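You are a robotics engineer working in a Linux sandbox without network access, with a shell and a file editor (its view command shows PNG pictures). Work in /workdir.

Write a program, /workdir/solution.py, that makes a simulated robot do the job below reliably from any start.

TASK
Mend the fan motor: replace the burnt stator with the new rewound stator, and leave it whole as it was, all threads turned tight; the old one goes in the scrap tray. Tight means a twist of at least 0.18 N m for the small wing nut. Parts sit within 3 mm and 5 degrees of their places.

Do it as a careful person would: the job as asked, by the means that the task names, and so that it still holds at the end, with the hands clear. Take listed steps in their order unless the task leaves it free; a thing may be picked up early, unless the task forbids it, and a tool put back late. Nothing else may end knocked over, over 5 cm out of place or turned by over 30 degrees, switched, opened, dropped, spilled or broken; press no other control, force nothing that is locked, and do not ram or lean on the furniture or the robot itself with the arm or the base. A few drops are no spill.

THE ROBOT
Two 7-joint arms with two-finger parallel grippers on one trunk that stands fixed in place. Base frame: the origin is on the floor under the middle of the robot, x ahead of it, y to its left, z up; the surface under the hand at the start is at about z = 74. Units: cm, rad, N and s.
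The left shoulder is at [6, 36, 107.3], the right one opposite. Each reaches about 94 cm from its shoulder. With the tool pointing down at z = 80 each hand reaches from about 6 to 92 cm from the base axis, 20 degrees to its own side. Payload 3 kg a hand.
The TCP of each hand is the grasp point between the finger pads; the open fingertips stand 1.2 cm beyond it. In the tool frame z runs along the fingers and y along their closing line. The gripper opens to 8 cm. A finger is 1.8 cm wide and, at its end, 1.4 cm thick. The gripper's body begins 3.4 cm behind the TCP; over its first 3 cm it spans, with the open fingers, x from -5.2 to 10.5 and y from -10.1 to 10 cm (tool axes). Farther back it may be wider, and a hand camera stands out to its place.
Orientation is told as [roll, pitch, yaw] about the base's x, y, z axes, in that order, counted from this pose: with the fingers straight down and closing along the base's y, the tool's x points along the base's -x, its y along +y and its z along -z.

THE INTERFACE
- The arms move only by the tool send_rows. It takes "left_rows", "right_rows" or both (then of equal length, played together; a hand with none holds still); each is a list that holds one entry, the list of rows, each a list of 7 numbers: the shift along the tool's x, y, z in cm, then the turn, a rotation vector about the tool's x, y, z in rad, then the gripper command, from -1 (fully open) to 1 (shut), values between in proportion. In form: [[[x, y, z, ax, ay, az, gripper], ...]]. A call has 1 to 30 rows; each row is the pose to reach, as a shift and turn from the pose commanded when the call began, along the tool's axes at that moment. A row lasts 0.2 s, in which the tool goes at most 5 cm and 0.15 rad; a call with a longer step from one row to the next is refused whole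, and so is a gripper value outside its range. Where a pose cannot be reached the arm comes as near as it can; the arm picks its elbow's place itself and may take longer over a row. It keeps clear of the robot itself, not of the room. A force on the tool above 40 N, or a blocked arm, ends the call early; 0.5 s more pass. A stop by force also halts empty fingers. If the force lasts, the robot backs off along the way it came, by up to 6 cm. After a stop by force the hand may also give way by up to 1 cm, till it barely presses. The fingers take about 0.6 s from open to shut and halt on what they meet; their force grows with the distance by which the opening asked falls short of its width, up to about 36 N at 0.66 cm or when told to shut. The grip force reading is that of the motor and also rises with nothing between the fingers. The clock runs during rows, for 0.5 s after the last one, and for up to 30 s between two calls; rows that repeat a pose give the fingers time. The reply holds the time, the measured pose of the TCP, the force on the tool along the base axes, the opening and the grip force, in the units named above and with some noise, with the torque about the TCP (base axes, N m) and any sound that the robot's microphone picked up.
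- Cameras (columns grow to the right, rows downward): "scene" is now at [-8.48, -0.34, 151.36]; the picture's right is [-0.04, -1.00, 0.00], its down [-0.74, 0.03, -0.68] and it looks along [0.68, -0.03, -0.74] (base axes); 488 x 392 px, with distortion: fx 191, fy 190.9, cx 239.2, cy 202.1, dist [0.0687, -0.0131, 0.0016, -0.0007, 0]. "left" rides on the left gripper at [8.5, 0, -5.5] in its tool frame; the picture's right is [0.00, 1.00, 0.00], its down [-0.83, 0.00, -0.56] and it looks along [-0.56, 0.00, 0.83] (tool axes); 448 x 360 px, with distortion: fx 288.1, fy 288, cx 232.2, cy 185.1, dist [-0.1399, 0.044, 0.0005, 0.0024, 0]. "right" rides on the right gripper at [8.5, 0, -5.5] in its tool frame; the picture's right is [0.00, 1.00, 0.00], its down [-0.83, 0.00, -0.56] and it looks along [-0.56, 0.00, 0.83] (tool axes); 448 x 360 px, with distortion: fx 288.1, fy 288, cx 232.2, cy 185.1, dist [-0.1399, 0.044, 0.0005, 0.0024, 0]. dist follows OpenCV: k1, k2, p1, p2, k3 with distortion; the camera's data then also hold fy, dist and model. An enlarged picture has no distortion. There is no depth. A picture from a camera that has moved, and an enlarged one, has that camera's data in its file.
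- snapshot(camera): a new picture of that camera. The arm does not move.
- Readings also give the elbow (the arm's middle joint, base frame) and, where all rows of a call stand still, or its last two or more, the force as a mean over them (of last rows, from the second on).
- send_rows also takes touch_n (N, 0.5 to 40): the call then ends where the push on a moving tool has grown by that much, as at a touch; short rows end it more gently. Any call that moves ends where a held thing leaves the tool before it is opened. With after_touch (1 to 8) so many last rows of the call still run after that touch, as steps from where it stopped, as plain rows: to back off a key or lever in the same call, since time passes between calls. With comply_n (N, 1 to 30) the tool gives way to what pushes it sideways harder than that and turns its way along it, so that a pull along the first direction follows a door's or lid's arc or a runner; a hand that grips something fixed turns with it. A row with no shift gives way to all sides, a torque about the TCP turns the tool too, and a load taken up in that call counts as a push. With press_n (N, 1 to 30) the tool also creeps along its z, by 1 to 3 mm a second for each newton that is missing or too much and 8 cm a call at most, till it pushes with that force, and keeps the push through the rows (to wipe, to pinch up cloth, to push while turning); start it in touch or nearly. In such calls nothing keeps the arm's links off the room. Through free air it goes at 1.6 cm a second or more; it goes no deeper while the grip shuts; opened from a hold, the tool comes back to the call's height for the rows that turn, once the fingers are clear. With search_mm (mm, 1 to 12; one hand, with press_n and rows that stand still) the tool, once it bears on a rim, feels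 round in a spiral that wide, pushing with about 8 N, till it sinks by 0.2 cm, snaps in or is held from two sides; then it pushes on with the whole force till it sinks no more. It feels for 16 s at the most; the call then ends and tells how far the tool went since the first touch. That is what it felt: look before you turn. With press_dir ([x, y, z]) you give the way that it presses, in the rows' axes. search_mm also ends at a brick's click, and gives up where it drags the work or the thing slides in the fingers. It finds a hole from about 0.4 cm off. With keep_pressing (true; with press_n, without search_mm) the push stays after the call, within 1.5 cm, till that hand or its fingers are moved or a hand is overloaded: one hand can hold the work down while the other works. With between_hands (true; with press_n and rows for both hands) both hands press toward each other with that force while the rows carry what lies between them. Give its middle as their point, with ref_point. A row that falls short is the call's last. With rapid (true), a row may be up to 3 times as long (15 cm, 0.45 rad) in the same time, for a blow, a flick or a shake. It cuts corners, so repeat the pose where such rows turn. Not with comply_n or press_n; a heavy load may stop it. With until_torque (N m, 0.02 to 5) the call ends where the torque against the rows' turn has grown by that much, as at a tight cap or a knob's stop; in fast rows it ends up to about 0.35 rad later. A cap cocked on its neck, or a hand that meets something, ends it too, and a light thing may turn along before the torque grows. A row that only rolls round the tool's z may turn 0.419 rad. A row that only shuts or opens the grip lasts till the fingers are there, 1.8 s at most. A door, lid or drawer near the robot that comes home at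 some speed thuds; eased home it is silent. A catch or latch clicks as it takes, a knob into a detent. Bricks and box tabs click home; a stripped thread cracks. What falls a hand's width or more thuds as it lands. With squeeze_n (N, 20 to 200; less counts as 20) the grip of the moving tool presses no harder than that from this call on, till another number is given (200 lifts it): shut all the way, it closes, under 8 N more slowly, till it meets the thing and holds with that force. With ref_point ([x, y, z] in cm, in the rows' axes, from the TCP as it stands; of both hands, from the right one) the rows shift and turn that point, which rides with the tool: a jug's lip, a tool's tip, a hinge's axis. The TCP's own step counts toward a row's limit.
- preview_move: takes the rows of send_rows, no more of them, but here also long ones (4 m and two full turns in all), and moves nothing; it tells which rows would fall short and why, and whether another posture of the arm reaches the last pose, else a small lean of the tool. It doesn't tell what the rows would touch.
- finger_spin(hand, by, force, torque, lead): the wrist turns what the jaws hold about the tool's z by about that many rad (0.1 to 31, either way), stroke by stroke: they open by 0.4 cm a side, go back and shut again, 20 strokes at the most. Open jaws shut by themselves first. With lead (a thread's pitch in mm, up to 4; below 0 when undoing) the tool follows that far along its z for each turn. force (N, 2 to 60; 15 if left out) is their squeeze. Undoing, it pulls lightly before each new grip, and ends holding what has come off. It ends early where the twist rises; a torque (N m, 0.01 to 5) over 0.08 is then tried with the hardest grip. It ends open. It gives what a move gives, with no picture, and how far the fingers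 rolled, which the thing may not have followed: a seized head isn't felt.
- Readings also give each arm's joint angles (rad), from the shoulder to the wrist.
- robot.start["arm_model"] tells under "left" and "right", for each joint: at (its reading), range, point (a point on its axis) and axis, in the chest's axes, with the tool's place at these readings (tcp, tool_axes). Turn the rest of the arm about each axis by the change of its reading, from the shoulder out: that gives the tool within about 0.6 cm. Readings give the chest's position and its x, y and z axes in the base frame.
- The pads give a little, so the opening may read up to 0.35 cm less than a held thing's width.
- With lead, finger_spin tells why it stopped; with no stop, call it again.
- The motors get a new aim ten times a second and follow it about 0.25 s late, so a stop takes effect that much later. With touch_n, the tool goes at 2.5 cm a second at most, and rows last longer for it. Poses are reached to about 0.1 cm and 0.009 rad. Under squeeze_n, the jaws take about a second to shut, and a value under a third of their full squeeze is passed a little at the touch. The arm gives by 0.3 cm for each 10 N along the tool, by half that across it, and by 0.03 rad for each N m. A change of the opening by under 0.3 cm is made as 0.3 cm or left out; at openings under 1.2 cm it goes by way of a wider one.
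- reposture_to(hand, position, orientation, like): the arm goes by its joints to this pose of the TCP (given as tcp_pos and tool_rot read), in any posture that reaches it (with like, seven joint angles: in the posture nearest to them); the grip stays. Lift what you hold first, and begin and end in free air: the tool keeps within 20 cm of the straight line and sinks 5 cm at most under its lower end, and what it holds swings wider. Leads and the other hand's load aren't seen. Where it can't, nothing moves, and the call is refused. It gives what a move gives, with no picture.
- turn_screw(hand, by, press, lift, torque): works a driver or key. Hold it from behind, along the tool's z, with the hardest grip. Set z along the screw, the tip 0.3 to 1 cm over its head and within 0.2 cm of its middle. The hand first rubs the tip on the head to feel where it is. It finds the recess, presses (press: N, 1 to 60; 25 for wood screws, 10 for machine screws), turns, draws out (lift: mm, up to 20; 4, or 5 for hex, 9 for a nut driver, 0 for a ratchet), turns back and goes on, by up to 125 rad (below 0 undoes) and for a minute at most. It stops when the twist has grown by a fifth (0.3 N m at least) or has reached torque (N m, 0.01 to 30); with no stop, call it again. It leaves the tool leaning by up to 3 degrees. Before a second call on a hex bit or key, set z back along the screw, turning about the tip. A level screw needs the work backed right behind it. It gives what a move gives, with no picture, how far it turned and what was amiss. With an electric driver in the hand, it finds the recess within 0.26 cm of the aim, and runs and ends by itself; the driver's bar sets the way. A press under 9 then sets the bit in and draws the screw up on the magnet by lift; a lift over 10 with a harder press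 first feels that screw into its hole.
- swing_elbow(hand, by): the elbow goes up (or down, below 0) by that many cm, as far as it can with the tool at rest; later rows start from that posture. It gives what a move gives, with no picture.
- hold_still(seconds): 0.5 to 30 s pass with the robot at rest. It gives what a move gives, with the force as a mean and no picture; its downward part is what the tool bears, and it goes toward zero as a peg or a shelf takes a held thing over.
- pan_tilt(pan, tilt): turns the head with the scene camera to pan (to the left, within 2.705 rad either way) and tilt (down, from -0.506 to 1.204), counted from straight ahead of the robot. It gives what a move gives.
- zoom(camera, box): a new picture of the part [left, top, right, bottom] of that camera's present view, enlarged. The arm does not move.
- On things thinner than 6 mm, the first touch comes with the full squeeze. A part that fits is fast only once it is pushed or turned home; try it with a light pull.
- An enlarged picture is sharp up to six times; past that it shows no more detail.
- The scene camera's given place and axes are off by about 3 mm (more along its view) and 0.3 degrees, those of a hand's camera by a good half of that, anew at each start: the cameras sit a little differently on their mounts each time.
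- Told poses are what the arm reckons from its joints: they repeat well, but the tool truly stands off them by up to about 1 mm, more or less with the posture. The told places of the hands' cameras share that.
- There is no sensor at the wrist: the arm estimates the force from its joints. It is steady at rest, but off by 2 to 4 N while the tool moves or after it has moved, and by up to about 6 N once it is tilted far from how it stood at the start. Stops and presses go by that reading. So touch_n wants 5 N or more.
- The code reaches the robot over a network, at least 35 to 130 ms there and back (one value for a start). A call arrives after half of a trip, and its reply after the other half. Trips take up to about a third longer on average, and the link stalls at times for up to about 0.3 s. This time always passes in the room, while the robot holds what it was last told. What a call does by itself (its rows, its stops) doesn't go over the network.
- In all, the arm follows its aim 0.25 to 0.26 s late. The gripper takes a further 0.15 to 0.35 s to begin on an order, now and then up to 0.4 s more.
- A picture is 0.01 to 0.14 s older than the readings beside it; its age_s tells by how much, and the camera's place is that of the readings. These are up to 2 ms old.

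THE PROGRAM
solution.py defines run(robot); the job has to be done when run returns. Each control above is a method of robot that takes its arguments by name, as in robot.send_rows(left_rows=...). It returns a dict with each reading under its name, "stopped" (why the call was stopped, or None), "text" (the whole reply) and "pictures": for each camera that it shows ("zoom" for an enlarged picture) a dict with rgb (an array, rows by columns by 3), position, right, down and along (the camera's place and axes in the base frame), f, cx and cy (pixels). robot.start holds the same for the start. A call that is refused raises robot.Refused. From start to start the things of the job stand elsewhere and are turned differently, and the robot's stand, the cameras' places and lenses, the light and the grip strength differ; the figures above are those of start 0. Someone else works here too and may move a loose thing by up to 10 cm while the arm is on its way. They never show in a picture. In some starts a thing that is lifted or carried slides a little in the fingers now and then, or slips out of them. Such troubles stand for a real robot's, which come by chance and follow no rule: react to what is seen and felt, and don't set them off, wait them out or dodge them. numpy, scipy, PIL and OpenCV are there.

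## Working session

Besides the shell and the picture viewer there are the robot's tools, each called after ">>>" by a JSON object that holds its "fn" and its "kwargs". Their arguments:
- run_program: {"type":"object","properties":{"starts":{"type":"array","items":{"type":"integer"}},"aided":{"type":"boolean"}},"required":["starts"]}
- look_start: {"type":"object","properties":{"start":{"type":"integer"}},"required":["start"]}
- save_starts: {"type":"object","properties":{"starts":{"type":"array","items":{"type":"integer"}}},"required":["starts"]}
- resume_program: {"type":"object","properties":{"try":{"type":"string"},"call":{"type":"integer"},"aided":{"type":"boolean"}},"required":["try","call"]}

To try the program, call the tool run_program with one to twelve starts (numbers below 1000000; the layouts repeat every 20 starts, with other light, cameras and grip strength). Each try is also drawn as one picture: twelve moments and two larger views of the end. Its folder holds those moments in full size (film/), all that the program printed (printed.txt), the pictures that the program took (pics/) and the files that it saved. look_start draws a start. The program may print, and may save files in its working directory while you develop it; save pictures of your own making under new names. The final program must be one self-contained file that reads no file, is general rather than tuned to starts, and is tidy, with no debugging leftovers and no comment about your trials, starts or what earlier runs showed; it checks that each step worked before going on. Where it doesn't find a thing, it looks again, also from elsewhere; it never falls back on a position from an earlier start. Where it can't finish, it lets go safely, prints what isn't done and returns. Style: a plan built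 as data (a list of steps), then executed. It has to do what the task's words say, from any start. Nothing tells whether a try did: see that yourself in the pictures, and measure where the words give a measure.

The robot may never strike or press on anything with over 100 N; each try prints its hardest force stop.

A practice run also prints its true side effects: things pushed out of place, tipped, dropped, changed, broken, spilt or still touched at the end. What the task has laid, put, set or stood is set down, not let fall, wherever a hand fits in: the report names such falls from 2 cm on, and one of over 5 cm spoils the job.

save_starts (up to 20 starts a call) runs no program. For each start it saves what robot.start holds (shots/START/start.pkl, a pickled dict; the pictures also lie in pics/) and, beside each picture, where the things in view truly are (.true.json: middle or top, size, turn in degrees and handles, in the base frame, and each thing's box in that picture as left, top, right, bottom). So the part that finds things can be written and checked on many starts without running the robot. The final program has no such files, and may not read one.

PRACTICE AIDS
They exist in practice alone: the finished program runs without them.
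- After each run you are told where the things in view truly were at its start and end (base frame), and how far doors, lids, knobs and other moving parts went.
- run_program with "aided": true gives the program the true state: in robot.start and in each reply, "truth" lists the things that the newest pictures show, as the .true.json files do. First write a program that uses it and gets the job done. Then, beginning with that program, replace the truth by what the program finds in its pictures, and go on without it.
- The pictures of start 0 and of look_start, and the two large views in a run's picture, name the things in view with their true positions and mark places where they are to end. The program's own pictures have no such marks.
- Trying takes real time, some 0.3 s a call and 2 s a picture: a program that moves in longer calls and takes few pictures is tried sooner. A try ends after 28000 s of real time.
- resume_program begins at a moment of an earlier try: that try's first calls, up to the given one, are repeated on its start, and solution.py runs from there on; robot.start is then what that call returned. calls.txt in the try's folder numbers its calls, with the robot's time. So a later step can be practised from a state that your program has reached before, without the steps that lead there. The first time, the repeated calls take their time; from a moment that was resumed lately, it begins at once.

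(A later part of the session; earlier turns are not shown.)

```bash
cd /workdir && sed -n 471,930p src/d_job.py
```

```text
            self.eyes[arm].calibrate()
            arm.shift(up(max(arm.home.p[2] - arm.pose.p[2], 0)))
        self.clear_hands()

    def discover(self, name, kind, support):
        """Finds a thing that has not been seen yet, resting that high over the bench."""
        thing = Thing(name, kind, upright((55, 0, self.table)))
        self.things.pop(name, None)
        self.clear_hands()
        if not self.search(self.head, thing, support):
            self.find(thing, support)
        return self.add(name, kind, upright(level(thing.pose.p) + up(self.table + support), thing.pose.yaw))

    def survey_motor(self):
        self.things, self.places = {'leaflet': self.things['leaflet']}, {}
        cover = self.discover('cover', 'cover', SHAPES['cover'].seat)
        arm = self.look_over(cover.pose.p, 23)
        if not self.measure(arm, cover, Spread(2.5, 2.0, 1, 60)):
            raise Trouble('the cover is not seen from above')
        self.table = cover.pose.p[2] - cover.shape.seat
        motor = upright(level(cover.pose.p) + up(self.table), wrap(cover.pose.yaw, 0, 120 * DEG))
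        parts = {'housing': 'housing', 'burnt stator': 'stator', 'bearing': 'bearing', 'thrust ring': 'ring', 'cover': 'cover',
                 'capacitor': 'capacitor', **dict.fromkeys(NUTS, 'nut')}
        for name, kind in parts.items():
            aside = STUD_RADIUS * toward(STUD_ANGLES[NUTS.index(name)]) if kind == 'nut' else 0
            self.places[name] = upright(aside + up(SHAPES[kind].seat))
            self.add(name, kind, motor @ self.places[name], True).spread = RESTING
        if not self.measure(arm, self.things['capacitor'], Spread(3.5, 0.3, 3, 180)):
            raise Trouble('the capacitor is not seen')

    def survey_bench(self):
        self.places.pop('rewound stator', None)
        tray, stator = self.discover('tray', 'tray', 0.0), self.discover('rewound stator', 'stator', 1.0)
        self.inspect(tray, FLAT)
        self.inspect(stator)
        if stator.pose.p[2] > self.table + 0.9:
            self.add('block', 'block', upright(level(stator.pose.p) + up(self.table)))
        self.clear_hands()
        self.places['rewound stator'] = self.places['burnt stator']
        for number, point in enumerate(blobs(self.oddities(self.head, self.others(None))[1], 4, 2)):
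            self.add(f'lump {number}', 'lump', upright(point + up(self.table)))

    def note_turn(self, name):
        """Notes from close by which way a part points, so as to put it back the same way."""
        thing = self.things[name]
        self.approach(thing, self.spots)
        self.places[name] = upright(self.places[name].p, thing.pose.yaw - self.housing.pose.yaw)

    # ---- the wing nuts

    def nut_hand(self, nut):
        """An arm, and the yaw at which its fingers close along the rim of the cover at that stud."""
        place = self.place_of(nut)
        outward = np.arctan2(*(place.p - self.housing.pose.p)[1::-1])
        options = []
        for arm in self.arms:
            for middle in (outward, outward + np.pi):
                poses = [self.wrench_pose(place, middle + turn) for turn in (0, -SWING, SWING)]
                efforts = [self.effort(arm, pose) for pose in poses]
                if max(efforts) < np.inf:
                    options.append((efforts[0] / 4 + norm(level(place.p - arm.shoulder)) / 10, arm, middle, poses))
        for _, arm, middle, poses in sorted(options, key=first):
            if self.reaches(arm, poses):
                return arm, middle
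        raise Trouble(f'no hand can work the {nut.name}')

    def see_stud(self, arm, nut, kind, guess, spread, others):
        """Measures a nut or its bare stud, and learns from it how the motor is turned."""
        pose = self.eyes[arm].measure(kind, guess, spread, others)
        if pose:
            motor = self.housing.pose
            self.move_motor(motor.p, motor.yaw + np.cross(self.place_of(nut).p - motor.p, pose.p - motor.p)[2] / STUD_RADIUS ** 2)
        return pose

    def see_nut(self, arm, nut, middle):
        """Measures a nut on its stud, from a side that shows its wings, and tells how high it sits."""
        heading, turns = nut.pose.yaw, self.turns[nut.name]
        for yaw in sorted(middle + vec(0, -55, 55) * DEG, key=lambda yaw: max(abs(np.cos(yaw - heading)), 0.6)):
            self.travel(arm, hand_pose(self.place_of(nut).p + up(6.2), yaw), nut.shape.opening)
            self.see_motor(arm, SHIFTED)
            pose = self.see_stud(arm, nut, 'nut', upright(self.place_of(nut).p + up(PITCH * turns), heading), SPUN, self.others(nut))
            if pose:
                nut.pose = pose
                self.turns[nut.name] = min(turns + wrap(pose.yaw - heading, 0, np.pi) / (2 * np.pi), THREAD) if turns else 0.0
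                return pose.p[2] - self.table
        self.find(nut)
        raise Trouble(f'the {nut.name} is not seen on its stud')

    def crank(self, arm, nut, yaw, angle):
        """Runs the nut along its thread, with the shut fingers circling the stud behind a wing."""
        way, stud = np.sign(angle), nut.pose.p
        wing = wrap(nut.pose.yaw, 0, np.pi)
        start, end = wing - way * 90 * DEG, wing + angle - way * 60 * DEG
        path = []
        for phase in np.linspace(start, end, int(abs(end - start) / (30 * DEG)) + 2):
            radii = np.linspace(1, 3.2, 111)
            beyond = np.maximum(radii[:, None] * abs(toward(phase - yaw))[:2] - (0.9, 1.4), 0)
            radius = radii[np.argmax(norm(beyond) >= 1.0)]
            rise = NUT_SEAT + PITCH * np.clip(self.turns[nut.name] + (phase - start) / (2 * np.pi), 0, THREAD)
            path.append(hand_pose(level(stud) + radius * toward(phase) + up(self.table + rise + 2.05), yaw))
        arm.opening = 0
        arm.go(path[0].moved(up(4.5)))
        arm.go(path[0], 1.2)
        self.turns[nut.name] = min(self.turns[nut.name] + angle / (2 * np.pi), THREAD)
        nut.pose = upright(level(stud) + up(path[-1].p[2] - 2.05), wing + angle)
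        arm.follow(path[1:] + [path[-1], path[-1].moved(up(2))])

    def wrench_pose(self, nut_pose, yaw):
        """The fingers flat on the wings, with the hand leaning outward so that it swings over the shaft."""
        outward = level(nut_pose.p - self.housing.pose.p)
        lean = spin(8 * DEG * np.cross(up(1), outward / norm(outward)))
        return Pose(nut_pose.p + up(1.3), lean) @ hand_pose(up(0.85), yaw)

    def wrench(self, name, angle, step, limit=np.inf):
        """Turns the nut in steps, by that angle or till the twist reaches the limit. Tells whether it did reach it."""
        nut, way = self.things[name], np.sign(angle)
        arm, middle = self.nut_hand(nut)
        self.see_nut(arm, nut, middle)
        idle, twists, rest = [], [], abs(angle)
        while rest > 0:
            yaw = wrap(nut.pose.yaw, middle - way * (SWING - 90 * DEG), np.pi)
            grip = self.wrench_pose(nut.pose, yaw)
            if not idle:
                for turn in (24, 16, 8, 0):
                    arm.follow(arm.route(arm.pose, self.wrench_pose(nut.pose, yaw + way * turn * DEG).moved(up(2 + turn / 16)), 4, 8 * DEG)[1:])
                    idle.append(arm.twist)
            arm.follow(arm.route(arm.pose, grip, 0.8, 8 * DEG)[1:])
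            arm.settle(grip, 0.07)
            arm.set_fingers(0)
            if not 0.15 < arm.width < 1.0:
                raise Trouble(f'the fingers do not lie flat on the {name}')
            stroke = min(rest, SWING - way * (yaw - middle))
            for turn in np.linspace(0, stroke, max(int(np.ceil(stroke / step - 0.01)), 1) + 1)[1:]:
                pose = self.wrench_pose(nut.pose, yaw + way * turn)
                arm.follow(arm.route(arm.pose, pose, 1, 8 * DEG)[1:] + [pose])
                twists.append(-way * (arm.twist - np.mean(idle)))
                tight = twists[-1] > limit + 0.25 or sum(twists[-3:]) > 3 * limit
                if tight:
                    break
            nut.pose = upright(nut.pose.p, yaw + way * turn)
            self.turns[name] += way * turn / (2 * np.pi)
            arm.set_fingers(nut.shape.opening)
            rest = 0 if tight else rest - stroke
        arm.shift(up(2.5))
        return tight

    def slacken(self, name):
        self.wrench(name, 120 * DEG, 60 * DEG)

    def unscrew(self, name):
        nut = self.things[name]
        if not nut.mounted:
            return self.take_off(name)
        arm, middle = self.nut_hand(nut)
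        height = self.see_nut(arm, nut, middle)
        for _ in range(3):
            turns = np.ceil(max(THREAD - self.turns[name], (NUT_FREE - height) / PITCH, 2))
            self.crank(arm, nut, middle, 2 * np.pi * turns + (middle + 70 * DEG - nut.pose.yaw) % np.pi)
            height = self.see_nut(arm, nut, middle)
            yaw = wrap(nut.pose.yaw + 90 * DEG, middle, np.pi)
            if height > NUT_FREE - 0.2 and abs(yaw - middle) < 60 * DEG:
                self.pick_up(arm, nut, nut.pose.inv() @ hand_pose(nut.pose @ vec(*nut.shape.grip), yaw))
                return self.lay_aside(arm)
        raise Trouble(f'the {name} does not come up its stud')

    def start_nut(self, arm, nut, middle):
        """Sets the nut on the end of its stud."""
        def on_stud(_):
            return [(0.0, upright(self.place_of(nut).p + up(NUT_FREE - NUT_SEAT), middle + turn * DEG)) for turn in (-145, 35)]

        _, hold, target = self.approach(nut, on_stud, [arm])
        self.pick_up(arm, nut, hold)
        height = self.table + STUD_TOP + 0.5
        self.travel(arm, upright(level(target.p) + up(height + 2), target.yaw) @ arm.hold)
        self.see_motor(arm, SHIFTED)
        arm.go(upright(level(self.place_of(nut).p) + up(height + 0.7), target.yaw) @ arm.hold, 1.0)
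        stud = self.see_stud(arm, nut, 'stud', self.place_of(nut), Spread(1.0, 0.15, 0.5, 0), [nut])
        if not stud:
            raise Trouble(f'the stud for the {nut.name} is not seen')
        seat = upright(level(stud.p) + up(target.p[2]), target.yaw)
        self.line_up(arm, seat, height)
        nut.mounted, self.turns[nut.name] = True, THREAD
        self.lower_onto(arm, seat, 0.1)
        self.release(arm)

    def screw_on(self, name):
        """Puts the nut on and runs it down onto the cover."""
        nut = self.things[name]
        arm, middle = self.nut_hand(nut)
        if not nut.mounted:
            self.start_nut(arm, nut, middle)
        if self.turns[name] > 1:
            if self.see_nut(arm, nut, middle) > NUT_FREE + 0.25:
                nut.mounted = False
                raise Trouble(f'the {name} does not sit on its stud')
            self.crank(arm, nut, middle, -2 * np.pi * (self.turns[name] - 0.5))
        self.wrench(name, -2 * np.pi * max(self.turns[name] - 0.03, 0.02), 25 * DEG, 0.2)

    def tighten(self, name):
        if not self.wrench(name, -6 * np.pi, 6 * DEG, 0.3):
            raise Trouble(f'the {name} does not come tight')
        if self.things[name].pose.p[2] > self.table + NUT_SEAT + 0.35:
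            raise Trouble(f'the {name} is tight above its seat')

    # ---- the bearing

    def slide(self, arm, bearing, poses, **options):
        """Moves the bearing along the shaft, and sees how far it has followed the fingers."""
        arm.load = None
        try:
            stopped = arm.send(poses, **options)
        except Trouble:
            stopped = True
        if self.grips_now(arm, bearing):
            bearing.pose = upright((arm.pose @ arm.hold.inv()).p, bearing.pose.yaw)
        if not self.measure(arm, bearing, SLIDING):
            raise Trouble('the bearing is not seen on the shaft')
        arm.hold = bearing.pose.inv() @ arm.pose
        return stopped

    def regrip(self, arm, bearing, height):
        arm.ease()
        arm.set_fingers(bearing.shape.opening)
        self.shut_on(arm, bearing, hand_pose(bearing.pose.p + up(height), arm.pose.yaw, LEAN))

    def stator_hangs(self, arm):
        """Whether the stator has come up with the bearing: as felt, and as seen while the shaft's end is in view."""
        seat = self.place_of(self.things['burnt stator'])
        if abs(arm.force[2]) > 4.5 or not 8 < arm.pose.p[2] - seat.p[2] < SHAFT_TOP:
            return arm.force[2] < -4.5
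        pose = self.eyes[arm].measure('shaft', seat, SHAFT, [])
        return not pose or pose.p[2] > seat.p[2] + 0.4

    def draw_up(self, arm, bearing):
        """Works the bearing up with quick twists to and fro, under which it drags with less than the stator's weight."""
        axis, yaw = level(arm.pose.p), arm.pose.yaw
        for _ in range(60):
            start = hand_pose(axis + up(arm.pose.p[2]), yaw, LEAN)
            turns = [12 * DEG, -12 * DEG] * 13 + [0, 0]
            self.slide(arm, bearing, [start.moved(up(0.025 * k)).turned(turn) for k, turn in enumerate(turns)], rapid=True)
            for _ in range(40):
                if not self.stator_hangs(arm):
                    break
                self.slide(arm, bearing, [arm.pose.moved(up(-0.12))])
            if self.grips_now(arm, bearing) and bearing.pose.p[2] > self.table + bearing.shape.entry + 0.3:
                bearing.mounted = False
                return arm.take(bearing)
            if not self.grips_now(arm, bearing) or arm.hold.p[2] > DEEP_GRIP + 0.4:
                self.regrip(arm, bearing, DEEP_GRIP)
        raise Trouble('the bearing does not come off')

    def pull_off(self, name):
        """Takes the bearing deep between the fingers, from a side that leaves room for twisting between the studs."""
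        bearing = self.things[name]
        if not bearing.mounted:
            return self.take_off(name)
        self.see_motor(self.look_over(bearing.pose.p, 21))
        terrain = self.terrain(1.2, [bearing, self.things['burnt stator'], self.housing])
        for arm in sorted(self.arms, key=lambda arm: norm(arm.shoulder - bearing.pose.p)):
            pull = hand_pose(bearing.pose.p + up(DEEP_GRIP), self.housing.pose.yaw + arm.sign * 86 * DEG, LEAN)
            swung = [pull.turned(turn * DEG) for turn in (-12, 0, 12)]
            if all(terrain.overlap(pose @ HAND_BODY) < 0 for pose in swung) and self.reaches(arm, [pull.moved(up(8)), *swung]):
                break
        else:
            raise Trouble('no hand has room at the bearing')
        hold = bearing.pose.inv() @ pull
        if not self.look_down_on(arm, bearing, hold):
            raise Trouble('the bearing is not where it was')
        self.grasp(arm, bearing, hold)
        self.draw_up(arm, bearing)
        self.lay_aside(arm)

    def start_bearing(self, bearing):
        """Gets the bearing onto the end of the shaft, or a new hold on it where it is on already."""
        if bearing.mounted:
            arm, hold, _ = self.approach(bearing, self.seats)
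            self.grasp(arm, bearing, hold)
            return arm
        arm, _ = self.bring_over_seat(bearing)
        top = self.table + bearing.shape.entry
        arm.shift(up(-1.3), 0.25, touch_n=7)
        if (arm.pose @ arm.hold.inv()).p[2] > top - 0.25:
            arm.press(12, 3, search_mm=3)
        self.check_load(arm)
        if bearing.pose.p[2] > top - 0.25:
            raise Trouble('the bearing does not start on the shaft')
        return arm

    def push_on(self, name):
        """Fits the bearing, which drags on the shaft all the way down."""
        bearing = self.things[name]
        arm = self.start_bearing(bearing)
        seat, axis = self.place_of(bearing).p[2], level(arm.pose.p)
        for _ in range(16):
            before = bearing.pose.p[2]
            goal = Pose(axis + up(arm.pose.p[2] - min(before - seat + 0.7, 1.4)), arm.pose.R)
            stopped = self.slide(arm, bearing, arm.route(arm.pose, goal, 0.4)[1:], touch_n=float(np.clip(28 - arm.force[2], 8, 28)))
            if bearing.pose.p[2] < seat + 0.25 and (stopped or bearing.pose.p[2] > before - 0.1):
                break
            if not self.grips_now(arm, bearing) or arm.hold.p[2] < 1.2:
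                self.regrip(arm, bearing, bearing.shape.grip[2])
        arm.ease()
        arm.take(bearing)
        self.leave_seated(arm)

    # ---- the other parts

    def take_off(self, name):
        thing = self.things[name]
        arm, hold, _ = self.approach(thing, self.spots)
        self.pick_up(arm, thing, hold)
        self.lay_aside(arm)

    def scrap(self, name):
        stator, tray = self.things[name], self.things['tray']

        def in_tray(_):
            return [(0.0, upright(tray.pose.p + up(0.4), turn * DEG)) for turn in range(0, 360, 15)]

        arm, hold, target = self.approach(stator, in_tray)
        self.pick_up(arm, stator, hold)
        for _ in range(3):
            self.travel(arm, (target @ arm.hold).moved(up(4.5)))
            if not self.measure(arm, tray, FLAT):
                self.find(tray)
            if norm(level(tray.pose.p - target.p)) < 0.8:
                break
            target = self.target_for_load(arm, in_tray)
        self.set_down(arm, target)
        if norm(level(stator.pose.p - tray.pose.p)) > 3.5 or stator.pose.p[2] > self.table + 1.5:
            raise Trouble('the burnt stator is not in the tray')

    def seats(self, thing):
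        """The thing's place in the motor, in each of the turns that it may have there."""
        place = self.place_of(thing)
        turns = [0.0] if thing.kind in ('cover', 'capacitor') else np.arange(-180, 180, 15) * DEG
        return [(0.0, place.turned(turn)) for turn in turns]

    def see_axis(self, arm, thing, pose):
        """Measures the bore or the shaft that the thing is to go to, with the hand turned as it will be then."""
        self.travel(arm, Pose(level(pose.p) + up(self.table + 21), pose.R))
        self.see_motor(arm)
        if thing.kind == 'stator':
            return self.housing.pose.p
        shaft = self.eyes[arm].measure('shaft', self.place_of(self.things['rewound stator']), SHAFT, [])
        if not shaft:
            raise Trouble('the shaft is not seen')
        return shaft @ up(SHAFT_TOP)

    def line_up(self, arm, seat, height):
        """Holds the load upright and right over its seat."""
        for _ in range(3):
            goal = Pose(level(seat.p) + up(height), seat.R) @ arm.hold
            arm.go(goal, 1.0)
            arm.settle(goal)
            self.check_load(arm)
            if norm(level(arm.load.pose.p - seat.p)) < 0.06 and arm.load.pose.gap(seat)[1] < 0.7 * DEG:
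                return

    def lower_onto(self, arm, seat, depth):
        """Lowers the load to that height over its seat, feeling for the way in where it meets a rim."""
        for newtons in (10, 12, 16, None):
            short = (arm.pose @ arm.hold.inv()).p[2] - seat.p[2] - depth
            arm.shift(up(-short - 0.25), 0.35, touch_n=7)
            if (arm.pose @ arm.hold.inv()).p[2] < seat.p[2] + depth + 0.2:
                return
            if newtons:
                arm.press(newtons, 3, search_mm=3)
                self.check_load(arm)
        raise Trouble(f'the {arm.load.name} does not go home')

    def bring_over_seat(self, thing):
        arm, hold, target = self.way_for(thing, self.seats, self.arms)
        axis = self.see_axis(arm, thing, target @ hold)
        arm, hold, target = self.approach(thing, self.seats)
        self.pick_up(arm, thing, hold)
        seat = upright(level(axis) + up(target.p[2]), target.yaw)
        height = self.table + thing.shape.entry + 0.5
        self.travel(arm, Pose(level(seat.p) + up(height + 0.7), seat.R) @ arm.hold)
        self.line_up(arm, seat, height)
        thing.mounted = True
        return arm, seat

    def leave_seated(self, arm):
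        """Lets the load go, and checks that it sits in its place."""
        thing = arm.load
        if not self.release(arm):
            raise Trouble(f'the {thing.name} is not seen in the motor')
        off = thing.pose.p - self.place_of(thing).p
        if abs(off[2]) > 0.3 or norm(level(off)) > 0.5 or thing.pose.tilt > 3 * DEG:
            raise Trouble(f'the {thing.name} does not sit in its place')

    def fit(self, name):
        thing = self.things[name]
        if thing.mounted:
            self.take_off(name)
        arm, seat = self.bring_over_seat(thing)
        self.lower_onto(arm, seat, 0)
        self.leave_seated(arm)

    def lower_loads(self):
        """Sets whatever is still held straight down."""
        for arm in self.arms:
            if arm.load:
                arm.shift(up(self.table - arm.pose.p[2]), 0.5, touch_n=10)
                self.let_go(arm)


# ---------------------------------------------------------------- the plan

PLAN = [
    (Job.prepare,),
    (Job.discover, 'leaflet', 'leaflet', 0.0),
    (Job.survey_motor,),
    (Job.survey_bench,),
    (Job.note_turn, 'capacitor'),
    (Job.take_off, 'capacitor'),
    *[(Job.slacken, NUTS[k]) for k in (1, 0, 2)],
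    *[(Job.unscrew, NUTS[k]) for k in (2, 0, 1)],
    (Job.take_off, 'cover'),
    (Job.take_off, 'thrust ring'),
    (Job.pull_off, 'bearing'),
    (Job.scrap, 'burnt stator'),
    (Job.fit, 'rewound stator'),
    (Job.push_on, 'bearing'),
    (Job.fit, 'thrust ring'),
    (Job.fit, 'cover'),
    *[(Job.screw_on, NUTS[k]) for k in (1, 0, 2)],
    *[(Job.tighten, NUTS[k]) for k in (2, 0, 1, 1, 0, 2)],
    (Job.fit, 'capacitor'),
    (Job.clear_hands,),
]
STAND_DOWN = [(Job.free_hands,), (Job.lower_loads,), (Job.clear_hands,)]


def title(step):
    return ' '.join([step[0].__name__.replace('_', ' '), *step[1:2]])


def attempt(job, step, tries=7):
    for number in range(tries):
        try:
            if number:
                job.recover()
            step[0](job, *step[1:])
            return True
        except Trouble as trouble:
            print(f'{title(step)}: {trouble}')
    return False


def run(robot):
    job = Job(robot)
    for number, step in enumerate(PLAN):
        if not attempt(job, step):
            for last_step in STAND_DOWN:
                attempt(job, last_step, 1)
            print('Not done: ' + '; '.join(title(step) for step in PLAN[number:]))
            return
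        print(f'done: {title(step)}')
```

```bash
cd /workdir && cat src/x_check.py; cat dev/build.sh dev/offline.py dev/ev2.py dev/resume.py dev/lg.sh dev/ed.py; nproc; free -g; df -h /workdir | tail -1
```

```text
# ---- development only: logging, comparing with the truth, recording pictures
import pickle, builtins, time, traceback
LIMIT=2000; STOP=None; INJECT={}; KEEP=True
NAMES={'housing':['motor housing'],'capacitor':['clip-on capacitor'],'cover':['top cover'],'ring':['thrust ring'],'bearing':['upper bearing'],'stator':['burnt stator','rewound stator'],'tray':['scrap tray'],'leaflet':['motor leaflet'],'nut':['small wing nut'],'stud':['motor housing'],'shaft':['burnt stator','rewound stator']}
MID={'housing':(0,0,6.0),'stator':(0,0,5.85),'bearing':(0,0,.55),'ring':(0,0,.35),'cover':(0.93,0,2.5),'capacitor':(1.72,0,2.6),'nut':(0,0,.9),'tray':(0,0,1.5),'leaflet':(9.65,0,13.3),'stud':(0,0,0),'shaft':(0,0,5.85)}
LOOKS=[]; LAST={}; NC=[0]; SEEN={}
_LOG=open('log.txt','w')
np.set_printoptions(precision=2,suppress=True,linewidth=200)
def print(*a):
    builtins.print(*a,file=_LOG,flush=True)
    if not str(a[0]).startswith((' ','done')): builtins.print(' '.join(map(str,a))[:160])
_call=Link.call
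def call(self,name,**k):
    NC[0]+=1; r=_call(self,name,**k); LAST['clock']=r.get('clock',LAST.get('clock'))
    if (LAST['clock'] or 0)>LIMIT: raise SystemError('clock')
    if name=='zoom':
        LAST['zoom']=r
        for t in r.get('truth',[]):
            if 'nut' in t['name']: continue
            o=SEEN.get(t['name']); SEEN[t['name']]=t
    if name=='preview_move' and 'every row' not in r['text']: print('      PREVIEW',r['text'][:150])
    if r.get('sound') or 'thud' in r['text'] or 'crack' in r['text']: print('      SOUND',r.get('clock'),[l for l in r['text'].splitlines() if 'sound' in l.lower()])
    return r
Link.call=call
_look=Camera.look
def look(self,points,others=()):
    v=_look(self,points,others); LAST['view']=v
    pic=dict(LAST['zoom']['pictures']['zoom'])
    pic['rgb']=cv2.imencode('.png',pic['rgb'])[1] if KEEP else None
    LOOKS.append(dict(cam=self.name,pic=pic,eye=v.pose.p,screens=[(p.p,p.R,s) for p,s in v.screens],truth=LAST['zoom'].get('truth'),clock=LAST['clock'],tag='look'))
    return v
Camera.look=look
_locate=locate
def locate(view,outline,guess,spread):
    r=_locate(view,outline,guess,spread); LAST['fit']=r; return r
_scan=scan
def scan(*a):
    r=_scan(*a); LAST['fit']=r; return r
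def versus(kind,pose):
    T=[t for t in LAST['zoom'].get('truth') or [] if t['name'] in NAMES[kind]]
    if not T or kind=='stud': return ''
    c=pose@vec(*MID[kind]); t=min(T,key=lambda t:norm(vec(*t['centre'])-c)); 
    if 'foot_top_z' in t: t=dict(t,centre=[*t['centre'][:2],(t['centre'][2]+np.mean(t['foot_top_z']))/2])
    yaw=(t['yaw']+(0 if kind in('nut','capacitor') else 90))*DEG
    dy=wrap(pose.yaw-yaw,0,OUTLINES[kind].period)/DEG if OUTLINES[kind].period and kind!='stator' else 0
    e=c-t['centre']
    return f" ERR {e} yaw {dy:.1f} truetilt {t['tilt']}"+(' BAD' if norm(e)>0.45 else '')
def logged(f,tag):
    def g(self,kind,*a):
        t0=time.process_time(); res=f(self,kind,*a); score,raw=res[0],LAST['fit'][1]; pose=res[1] if score>OUTLINES[kind].least else None; guess=a[0].p if tag=='measure' else a[0]
        LOOKS[-1].update(tag=tag,kind=kind,score=score,p=raw.p,R=raw.R,ok=bool(pose),args=[(x.p,x.R) if isinstance(x,Pose) else vars(x) if isinstance(x,Spread) else x for x in a[:-1] if np.size(x)<100])
        q=pose or raw
        print(f"   #{len(LOOKS)-1} {LAST['clock']} {self.name[0]} {tag} {kind} {'ok' if pose else 'NONE'} {score:.2f} p={q.p} yaw {q.yaw/DEG:.0f} tilt {raw.tilt/DEG:.1f} d={q.p-guess} {time.process_time()-t0:.1f}s"+(f" w={self.arm.width}" if self.arm else '')+versus(kind,q))
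        return res
    return g
Camera.fit=logged(Camera.fit,'measure'); Camera.spot=logged(Camera.spot,'spot')
_calibrate=Camera.calibrate
def calibrate(self):
    o=self.offset; _calibrate(self); print('   calibrate',self.name,f"{LAST['fit'][0]:.2f}",self.offset-o)
Camera.calibrate=calibrate
_send=Arm.send
def send(self,poses,**o):
    try: return _send(self,poses,**o)
    finally:
        r=self.link.readings
        if r['stopped'] or 'press_n' in o: print(f"      {r['clock']} {self.side[0]} {list(o.items())[:1]} p={self.pose.p} yaw={self.pose.yaw/DEG:.1f} F={self.force} w={self.width}",(r['stopped'] or '')[:90])
Arm.send=send
_wrench=Job.wrench; TW=[]
def twist(self):
    TW.append(f"{self.pose.yaw/DEG:.0f}:{self.read('ft_torque')[2]:.2f}"+(f"w{self.width}" if 0.6<self.width<4 else ''))
    return self.read('ft_torque')[2]
Arm.twist=property(twist)
def wrench(self,*a):
    try: return _wrench(self,*a)
    finally: print('   WRENCH',a[0],round(self.turns[a[0]],2),' '.join(TW)); TW.clear()
Job.wrench=wrench
_choose=Job.choose
def choose(self,thing,targets,ways):
    t0=time.process_time(); way=_choose(self,thing,targets,ways)
    if not way: print('   choose',thing.name,'NO WAY'); return None
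    a,h,t=way
    print(f"   choose {thing.name} {a.side} yaw {(thing.pose@h).yaw/DEG:.0f} -> {t.p-level(self.housing.pose.p)} yaw {(t@h).yaw/DEG:.0f} {time.process_time()-t0:.1f}s")
    return a,h,t
Job.choose=choose
_room=Job.first_with_room
def first_with_room(self,thing,options):
    a,p=_room(self,thing,options); print(f"   upright {thing.name} {a.side} p={p.p} yaw {p.yaw/DEG:.0f} z={p.R[:,2]}"); return a,p
Job.first_with_room=first_with_room
_slide=Job.slide
def slide(self,arm,bearing,*a,**k):
    r=_slide(self,arm,bearing,*a,**k); print(f"  SLIDE Fp={arm.force} zp={arm.pose.p[2]:.2f} hold={arm.hold.p[2]:.2f} w={arm.width}"); return r
Job.slide=slide
def state(job):
    return dict(things={n:(t.kind,t.pose.p,t.pose.R,t.mounted) for n,t in job.things.items()},places={n:(p.p,p.R) for n,p in job.places.items()},turns=dict(job.turns),table=job.table,
                room=job.room,offsets=[job.eyes[a].offset for a in job.arms],opening=[a.opening for a in job.arms],calls=NC[0])
STATE=None; STEPS=None
def run(robot):
    STATES={}; begin=0
    if STATE: robot.start.update(robot.hold_still(seconds=0.5)); robot.start['pictures']={h:robot.snapshot(camera=h)['pictures'][h] for h in('left','right','scene')}
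    job=Job(robot); LAST['job']=job
    if STATE:
        begin=STATE['step']; job.places={n:Pose(*v) for n,v in STATE['places'].items()}
        for n,(k,p,R,m) in STATE['things'].items(): job.add(n,k,Pose(p,R),m).spread=RESTING
        job.turns,job.table,job.room=STATE['turns'],STATE['table'],STATE['room']
        for a,o,off in zip(job.arms,STATE['opening'],STATE['offsets']): a.opening=o; job.eyes[a].offset=off
    try:
        for number,step in list(enumerate(STEPS or PLAN))[0 if STEPS else begin:STOP]:
            STATES[number]=dict(state(job),step=number)
            if not attempt(job,step): [attempt(job,s,1) for s in STAND_DOWN]; print('Not done: '+title(step)); break
            print(f"done: {number} {title(step)} t={job.link.readings['clock']} calls={NC[0]}")
            if step[0] is Job.survey_bench: print('   table',job.table,{n:(*np.round(t.pose.p[:2]).astype(int).tolist(),round(t.pose.yaw/DEG)) for n,t in job.things.items() if not t.mounted})
        else: STATES[number+1]=dict(state(job),step=number+1)
    except Exception: print('ABORT',traceback.format_exc()[-150:]); print(' ',traceback.format_exc())
    finally: pickle.dump(LOOKS,open('looks.pkl','wb')); pickle.dump(STATES,open('states.pkl','wb'))
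#!/bin/sh
# build.sh final | check ['python line' ...]
cd /workdir
{ cat src/a_core.py; echo; echo; cat src/b_shapes.py; echo; echo; cat src/c_vision.py; echo; echo; cat src/d_job.py; } > solution.py
if [ "$1" = check ]; then cat src/x_check.py >> solution.py; shift; for l in "$@"; do echo "$l" >> solution.py; done; fi
python -m py_compile solution.py; python -m pyflakes solution.py 2>/dev/null | head
"""offline Job from a saved state: job=make(run,step)"""
import pickle,sys,os
exec(compile(''.join(open(f'/workdir/src/{n}.py').read() for n in ('a_core','b_shapes','c_vision','d_job')),'src','exec'))
np.set_printoptions(precision=2,suppress=True,linewidth=200)
class FakeRobot:
    start=pickle.load(open('/workdir/shots/0/start.pkl','rb'))
    class Refused(Exception): pass
def make(run,step):
    S=pickle.load(open(f'/workdir/runs/{run}/states.pkl','rb'))[step]
    job=Job(FakeRobot()); job.places={n:Pose(*v) for n,v in S['places'].items()}
    for n,(k,p,R,m) in S['things'].items(): job.add(n,k,Pose(p,R),m).spread=RESTING
    job.turns,job.table,job.room=S['turns'],S['table'],S['room']
    job.reaches=lambda arm,poses: True
    return job
"""re-run recorded measures with the present vision code: ev2.py 'run glob' kinds [mode]"""
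import sys,glob,time,collections
exec(open('/workdir/dev/lk.py').read().split("if __name__")[0])
np.set_printoptions(precision=2,suppress=True)
TN={'housing':['motor housing'],'capacitor':['clip-on capacitor'],'cover':['top cover'],'ring':['thrust ring'],'bearing':['upper bearing'],'stator':['burnt stator','rewound stator'],'tray':['scrap tray'],'leaflet':['motor leaflet'],'nut':['small wing nut'],'stud':['motor housing']}
MID={'housing':(0,0,6.0),'stator':(0,0,5.85),'bearing':(0,0,.55),'ring':(0,0,.35),'cover':(0.93,0,2.5),'capacitor':(1.72,0,2.6),'nut':(0,0,.9),'tray':(0,0,1.5),'leaflet':(9.65,0,13.3),'stud':(0,0,0)}
def error(l,kind,pose):
    T=[t for t in l['truth'] or [] if t['name'] in TN[kind]]
    if not T or kind=='stud': return None
    c=pose@vec(*MID[kind]); t=min(T,key=lambda t:norm(vec(*t['centre'])-c))
    z=(t['centre'][2]+np.mean(t['foot_top_z']))/2
    yaw=(t['yaw']+(0 if kind in('nut','capacitor') else 90))*DEG
    dy=wrap(pose.yaw-yaw,0,OUTLINES[kind].period)/DEG if OUTLINES[kind].period and kind!='stator' else 0
    return c-(*t['centre'][:2],z),dy,t
def spread_of(d):
    return Spread(d['aside'],d['height'],d['tilt']/DEG,d['yaw']/DEG)
if __name__=='__main__':
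    R=collections.defaultdict(list); kinds=sys.argv[2].split(',')
    for run in sorted(glob.glob('/workdir/runs/'+sys.argv[1])):
        run=os.path.basename(run)
        for k,l in enumerate(load(run)):
            if l['tag']!='measure' or (l['kind'] not in kinds and kinds!=['all']): continue
            kind=l['kind']; g=Pose(*l['args'][0]); sp=spread_of(l['args'][1]); v=getview(l)
            if kind=='stator': sp.yaw=30*DEG
            if len(sys.argv)>3: exec(sys.argv[3])
            t0=time.process_time(); s,p=locate(v,OUTLINES[kind],g,sp); p=levelled(kind,p); dt=time.process_time()-t0
            e=error(l,kind,p)
            if e is None: R[kind].append((s,0,0,0,dt)); continue
            R[kind].append((s,norm(e[0][:2]),abs(e[0][2]),abs(e[1]),dt))
            if norm(e[0])>0.3 or abs(e[1])>3 or s<OUTLINES[kind].least+0.03: print(run,k,kind,f"{s:.2f} (was {l['score']:.2f})",e[0],f"yaw {e[1]:.1f} tt {e[2]['tilt']} aside {sp.aside} h {sp.height} {dt:.1f}s")
    for kind,r in R.items():
        r=np.array(r); print(kind,len(r),'score min/5%/med',np.percentile(r[:,0],[0,5,50]),'xy,z,yaw 50%',np.median(r[:,1:4],0),'95%',np.percentile(r[:,1:4],95,axis=0),f'time {r[:,4].mean():.2f} max {r[:,4].max():.1f}')
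"""resume.py run step: append that run's job state to solution.py"""
import sys,pickle,base64
S=pickle.load(open(f'/workdir/runs/{sys.argv[1]}/states.pkl','rb'))[int(sys.argv[2])]
open('/workdir/solution.py','a').write(f"\nimport base64\nSTATE=pickle.loads(base64.b64decode({base64.b64encode(pickle.dumps(S))!r}))\n")
print('call',S['calls'])
#!/bin/sh
# lg.sh run from-pattern lines [width]
grep -v PREVIEW /workdir/runs/$1/log.txt | sed -e 's/  */ /g' -e 's/\[ /[/g' -e 's/ \]/]/g' -e 's/stopped in row/row/' -e 's/ hand): the force on the tool/)/' -e 's/changed by as much.*/touch/' -e 's/passed its limit at \([0-9]* N\).*/LIMIT \1/' -e "s/\[('\([a-z_]*\)', \([0-9.]*\))\]/\1=\2/" -e 's/ measure / /' -e 's/ [0-9.]*s w=/ w=/' -e 's/truetilt/tt/' | awk -v p="$2" '$0~p{q=1} q' | head -$3 | cut -c1-${4:-170}
A='/workdir/src/a_core.py'; V='/workdir/src/c_vision.py'; J='/workdir/src/d_job.py'; B='/workdir/src/b_shapes.py'; X='/workdir/src/x_check.py'
def sub(f,a,b):
    s=open(f).read(); assert s.count(a)==1,(f,a,s.count(a)); open(f,'w').write(s.replace(a,b))
def block(f,a,b,new):
    """replace from the start of a up to the start of b"""
    s=open(f).read(); assert s.count(a)==1,(f,a,s.count(a)); i=s.index(a); j=s.index(b,i+1); open(f,'w').write(s[:i]+new+s[j:])
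2
               total        used        free      shared  buff/cache   available
Mem:               3           0           3           0           0           3
Swap:              0           0           0
/dev/vda        252G  5.6G   76G   7% /
```

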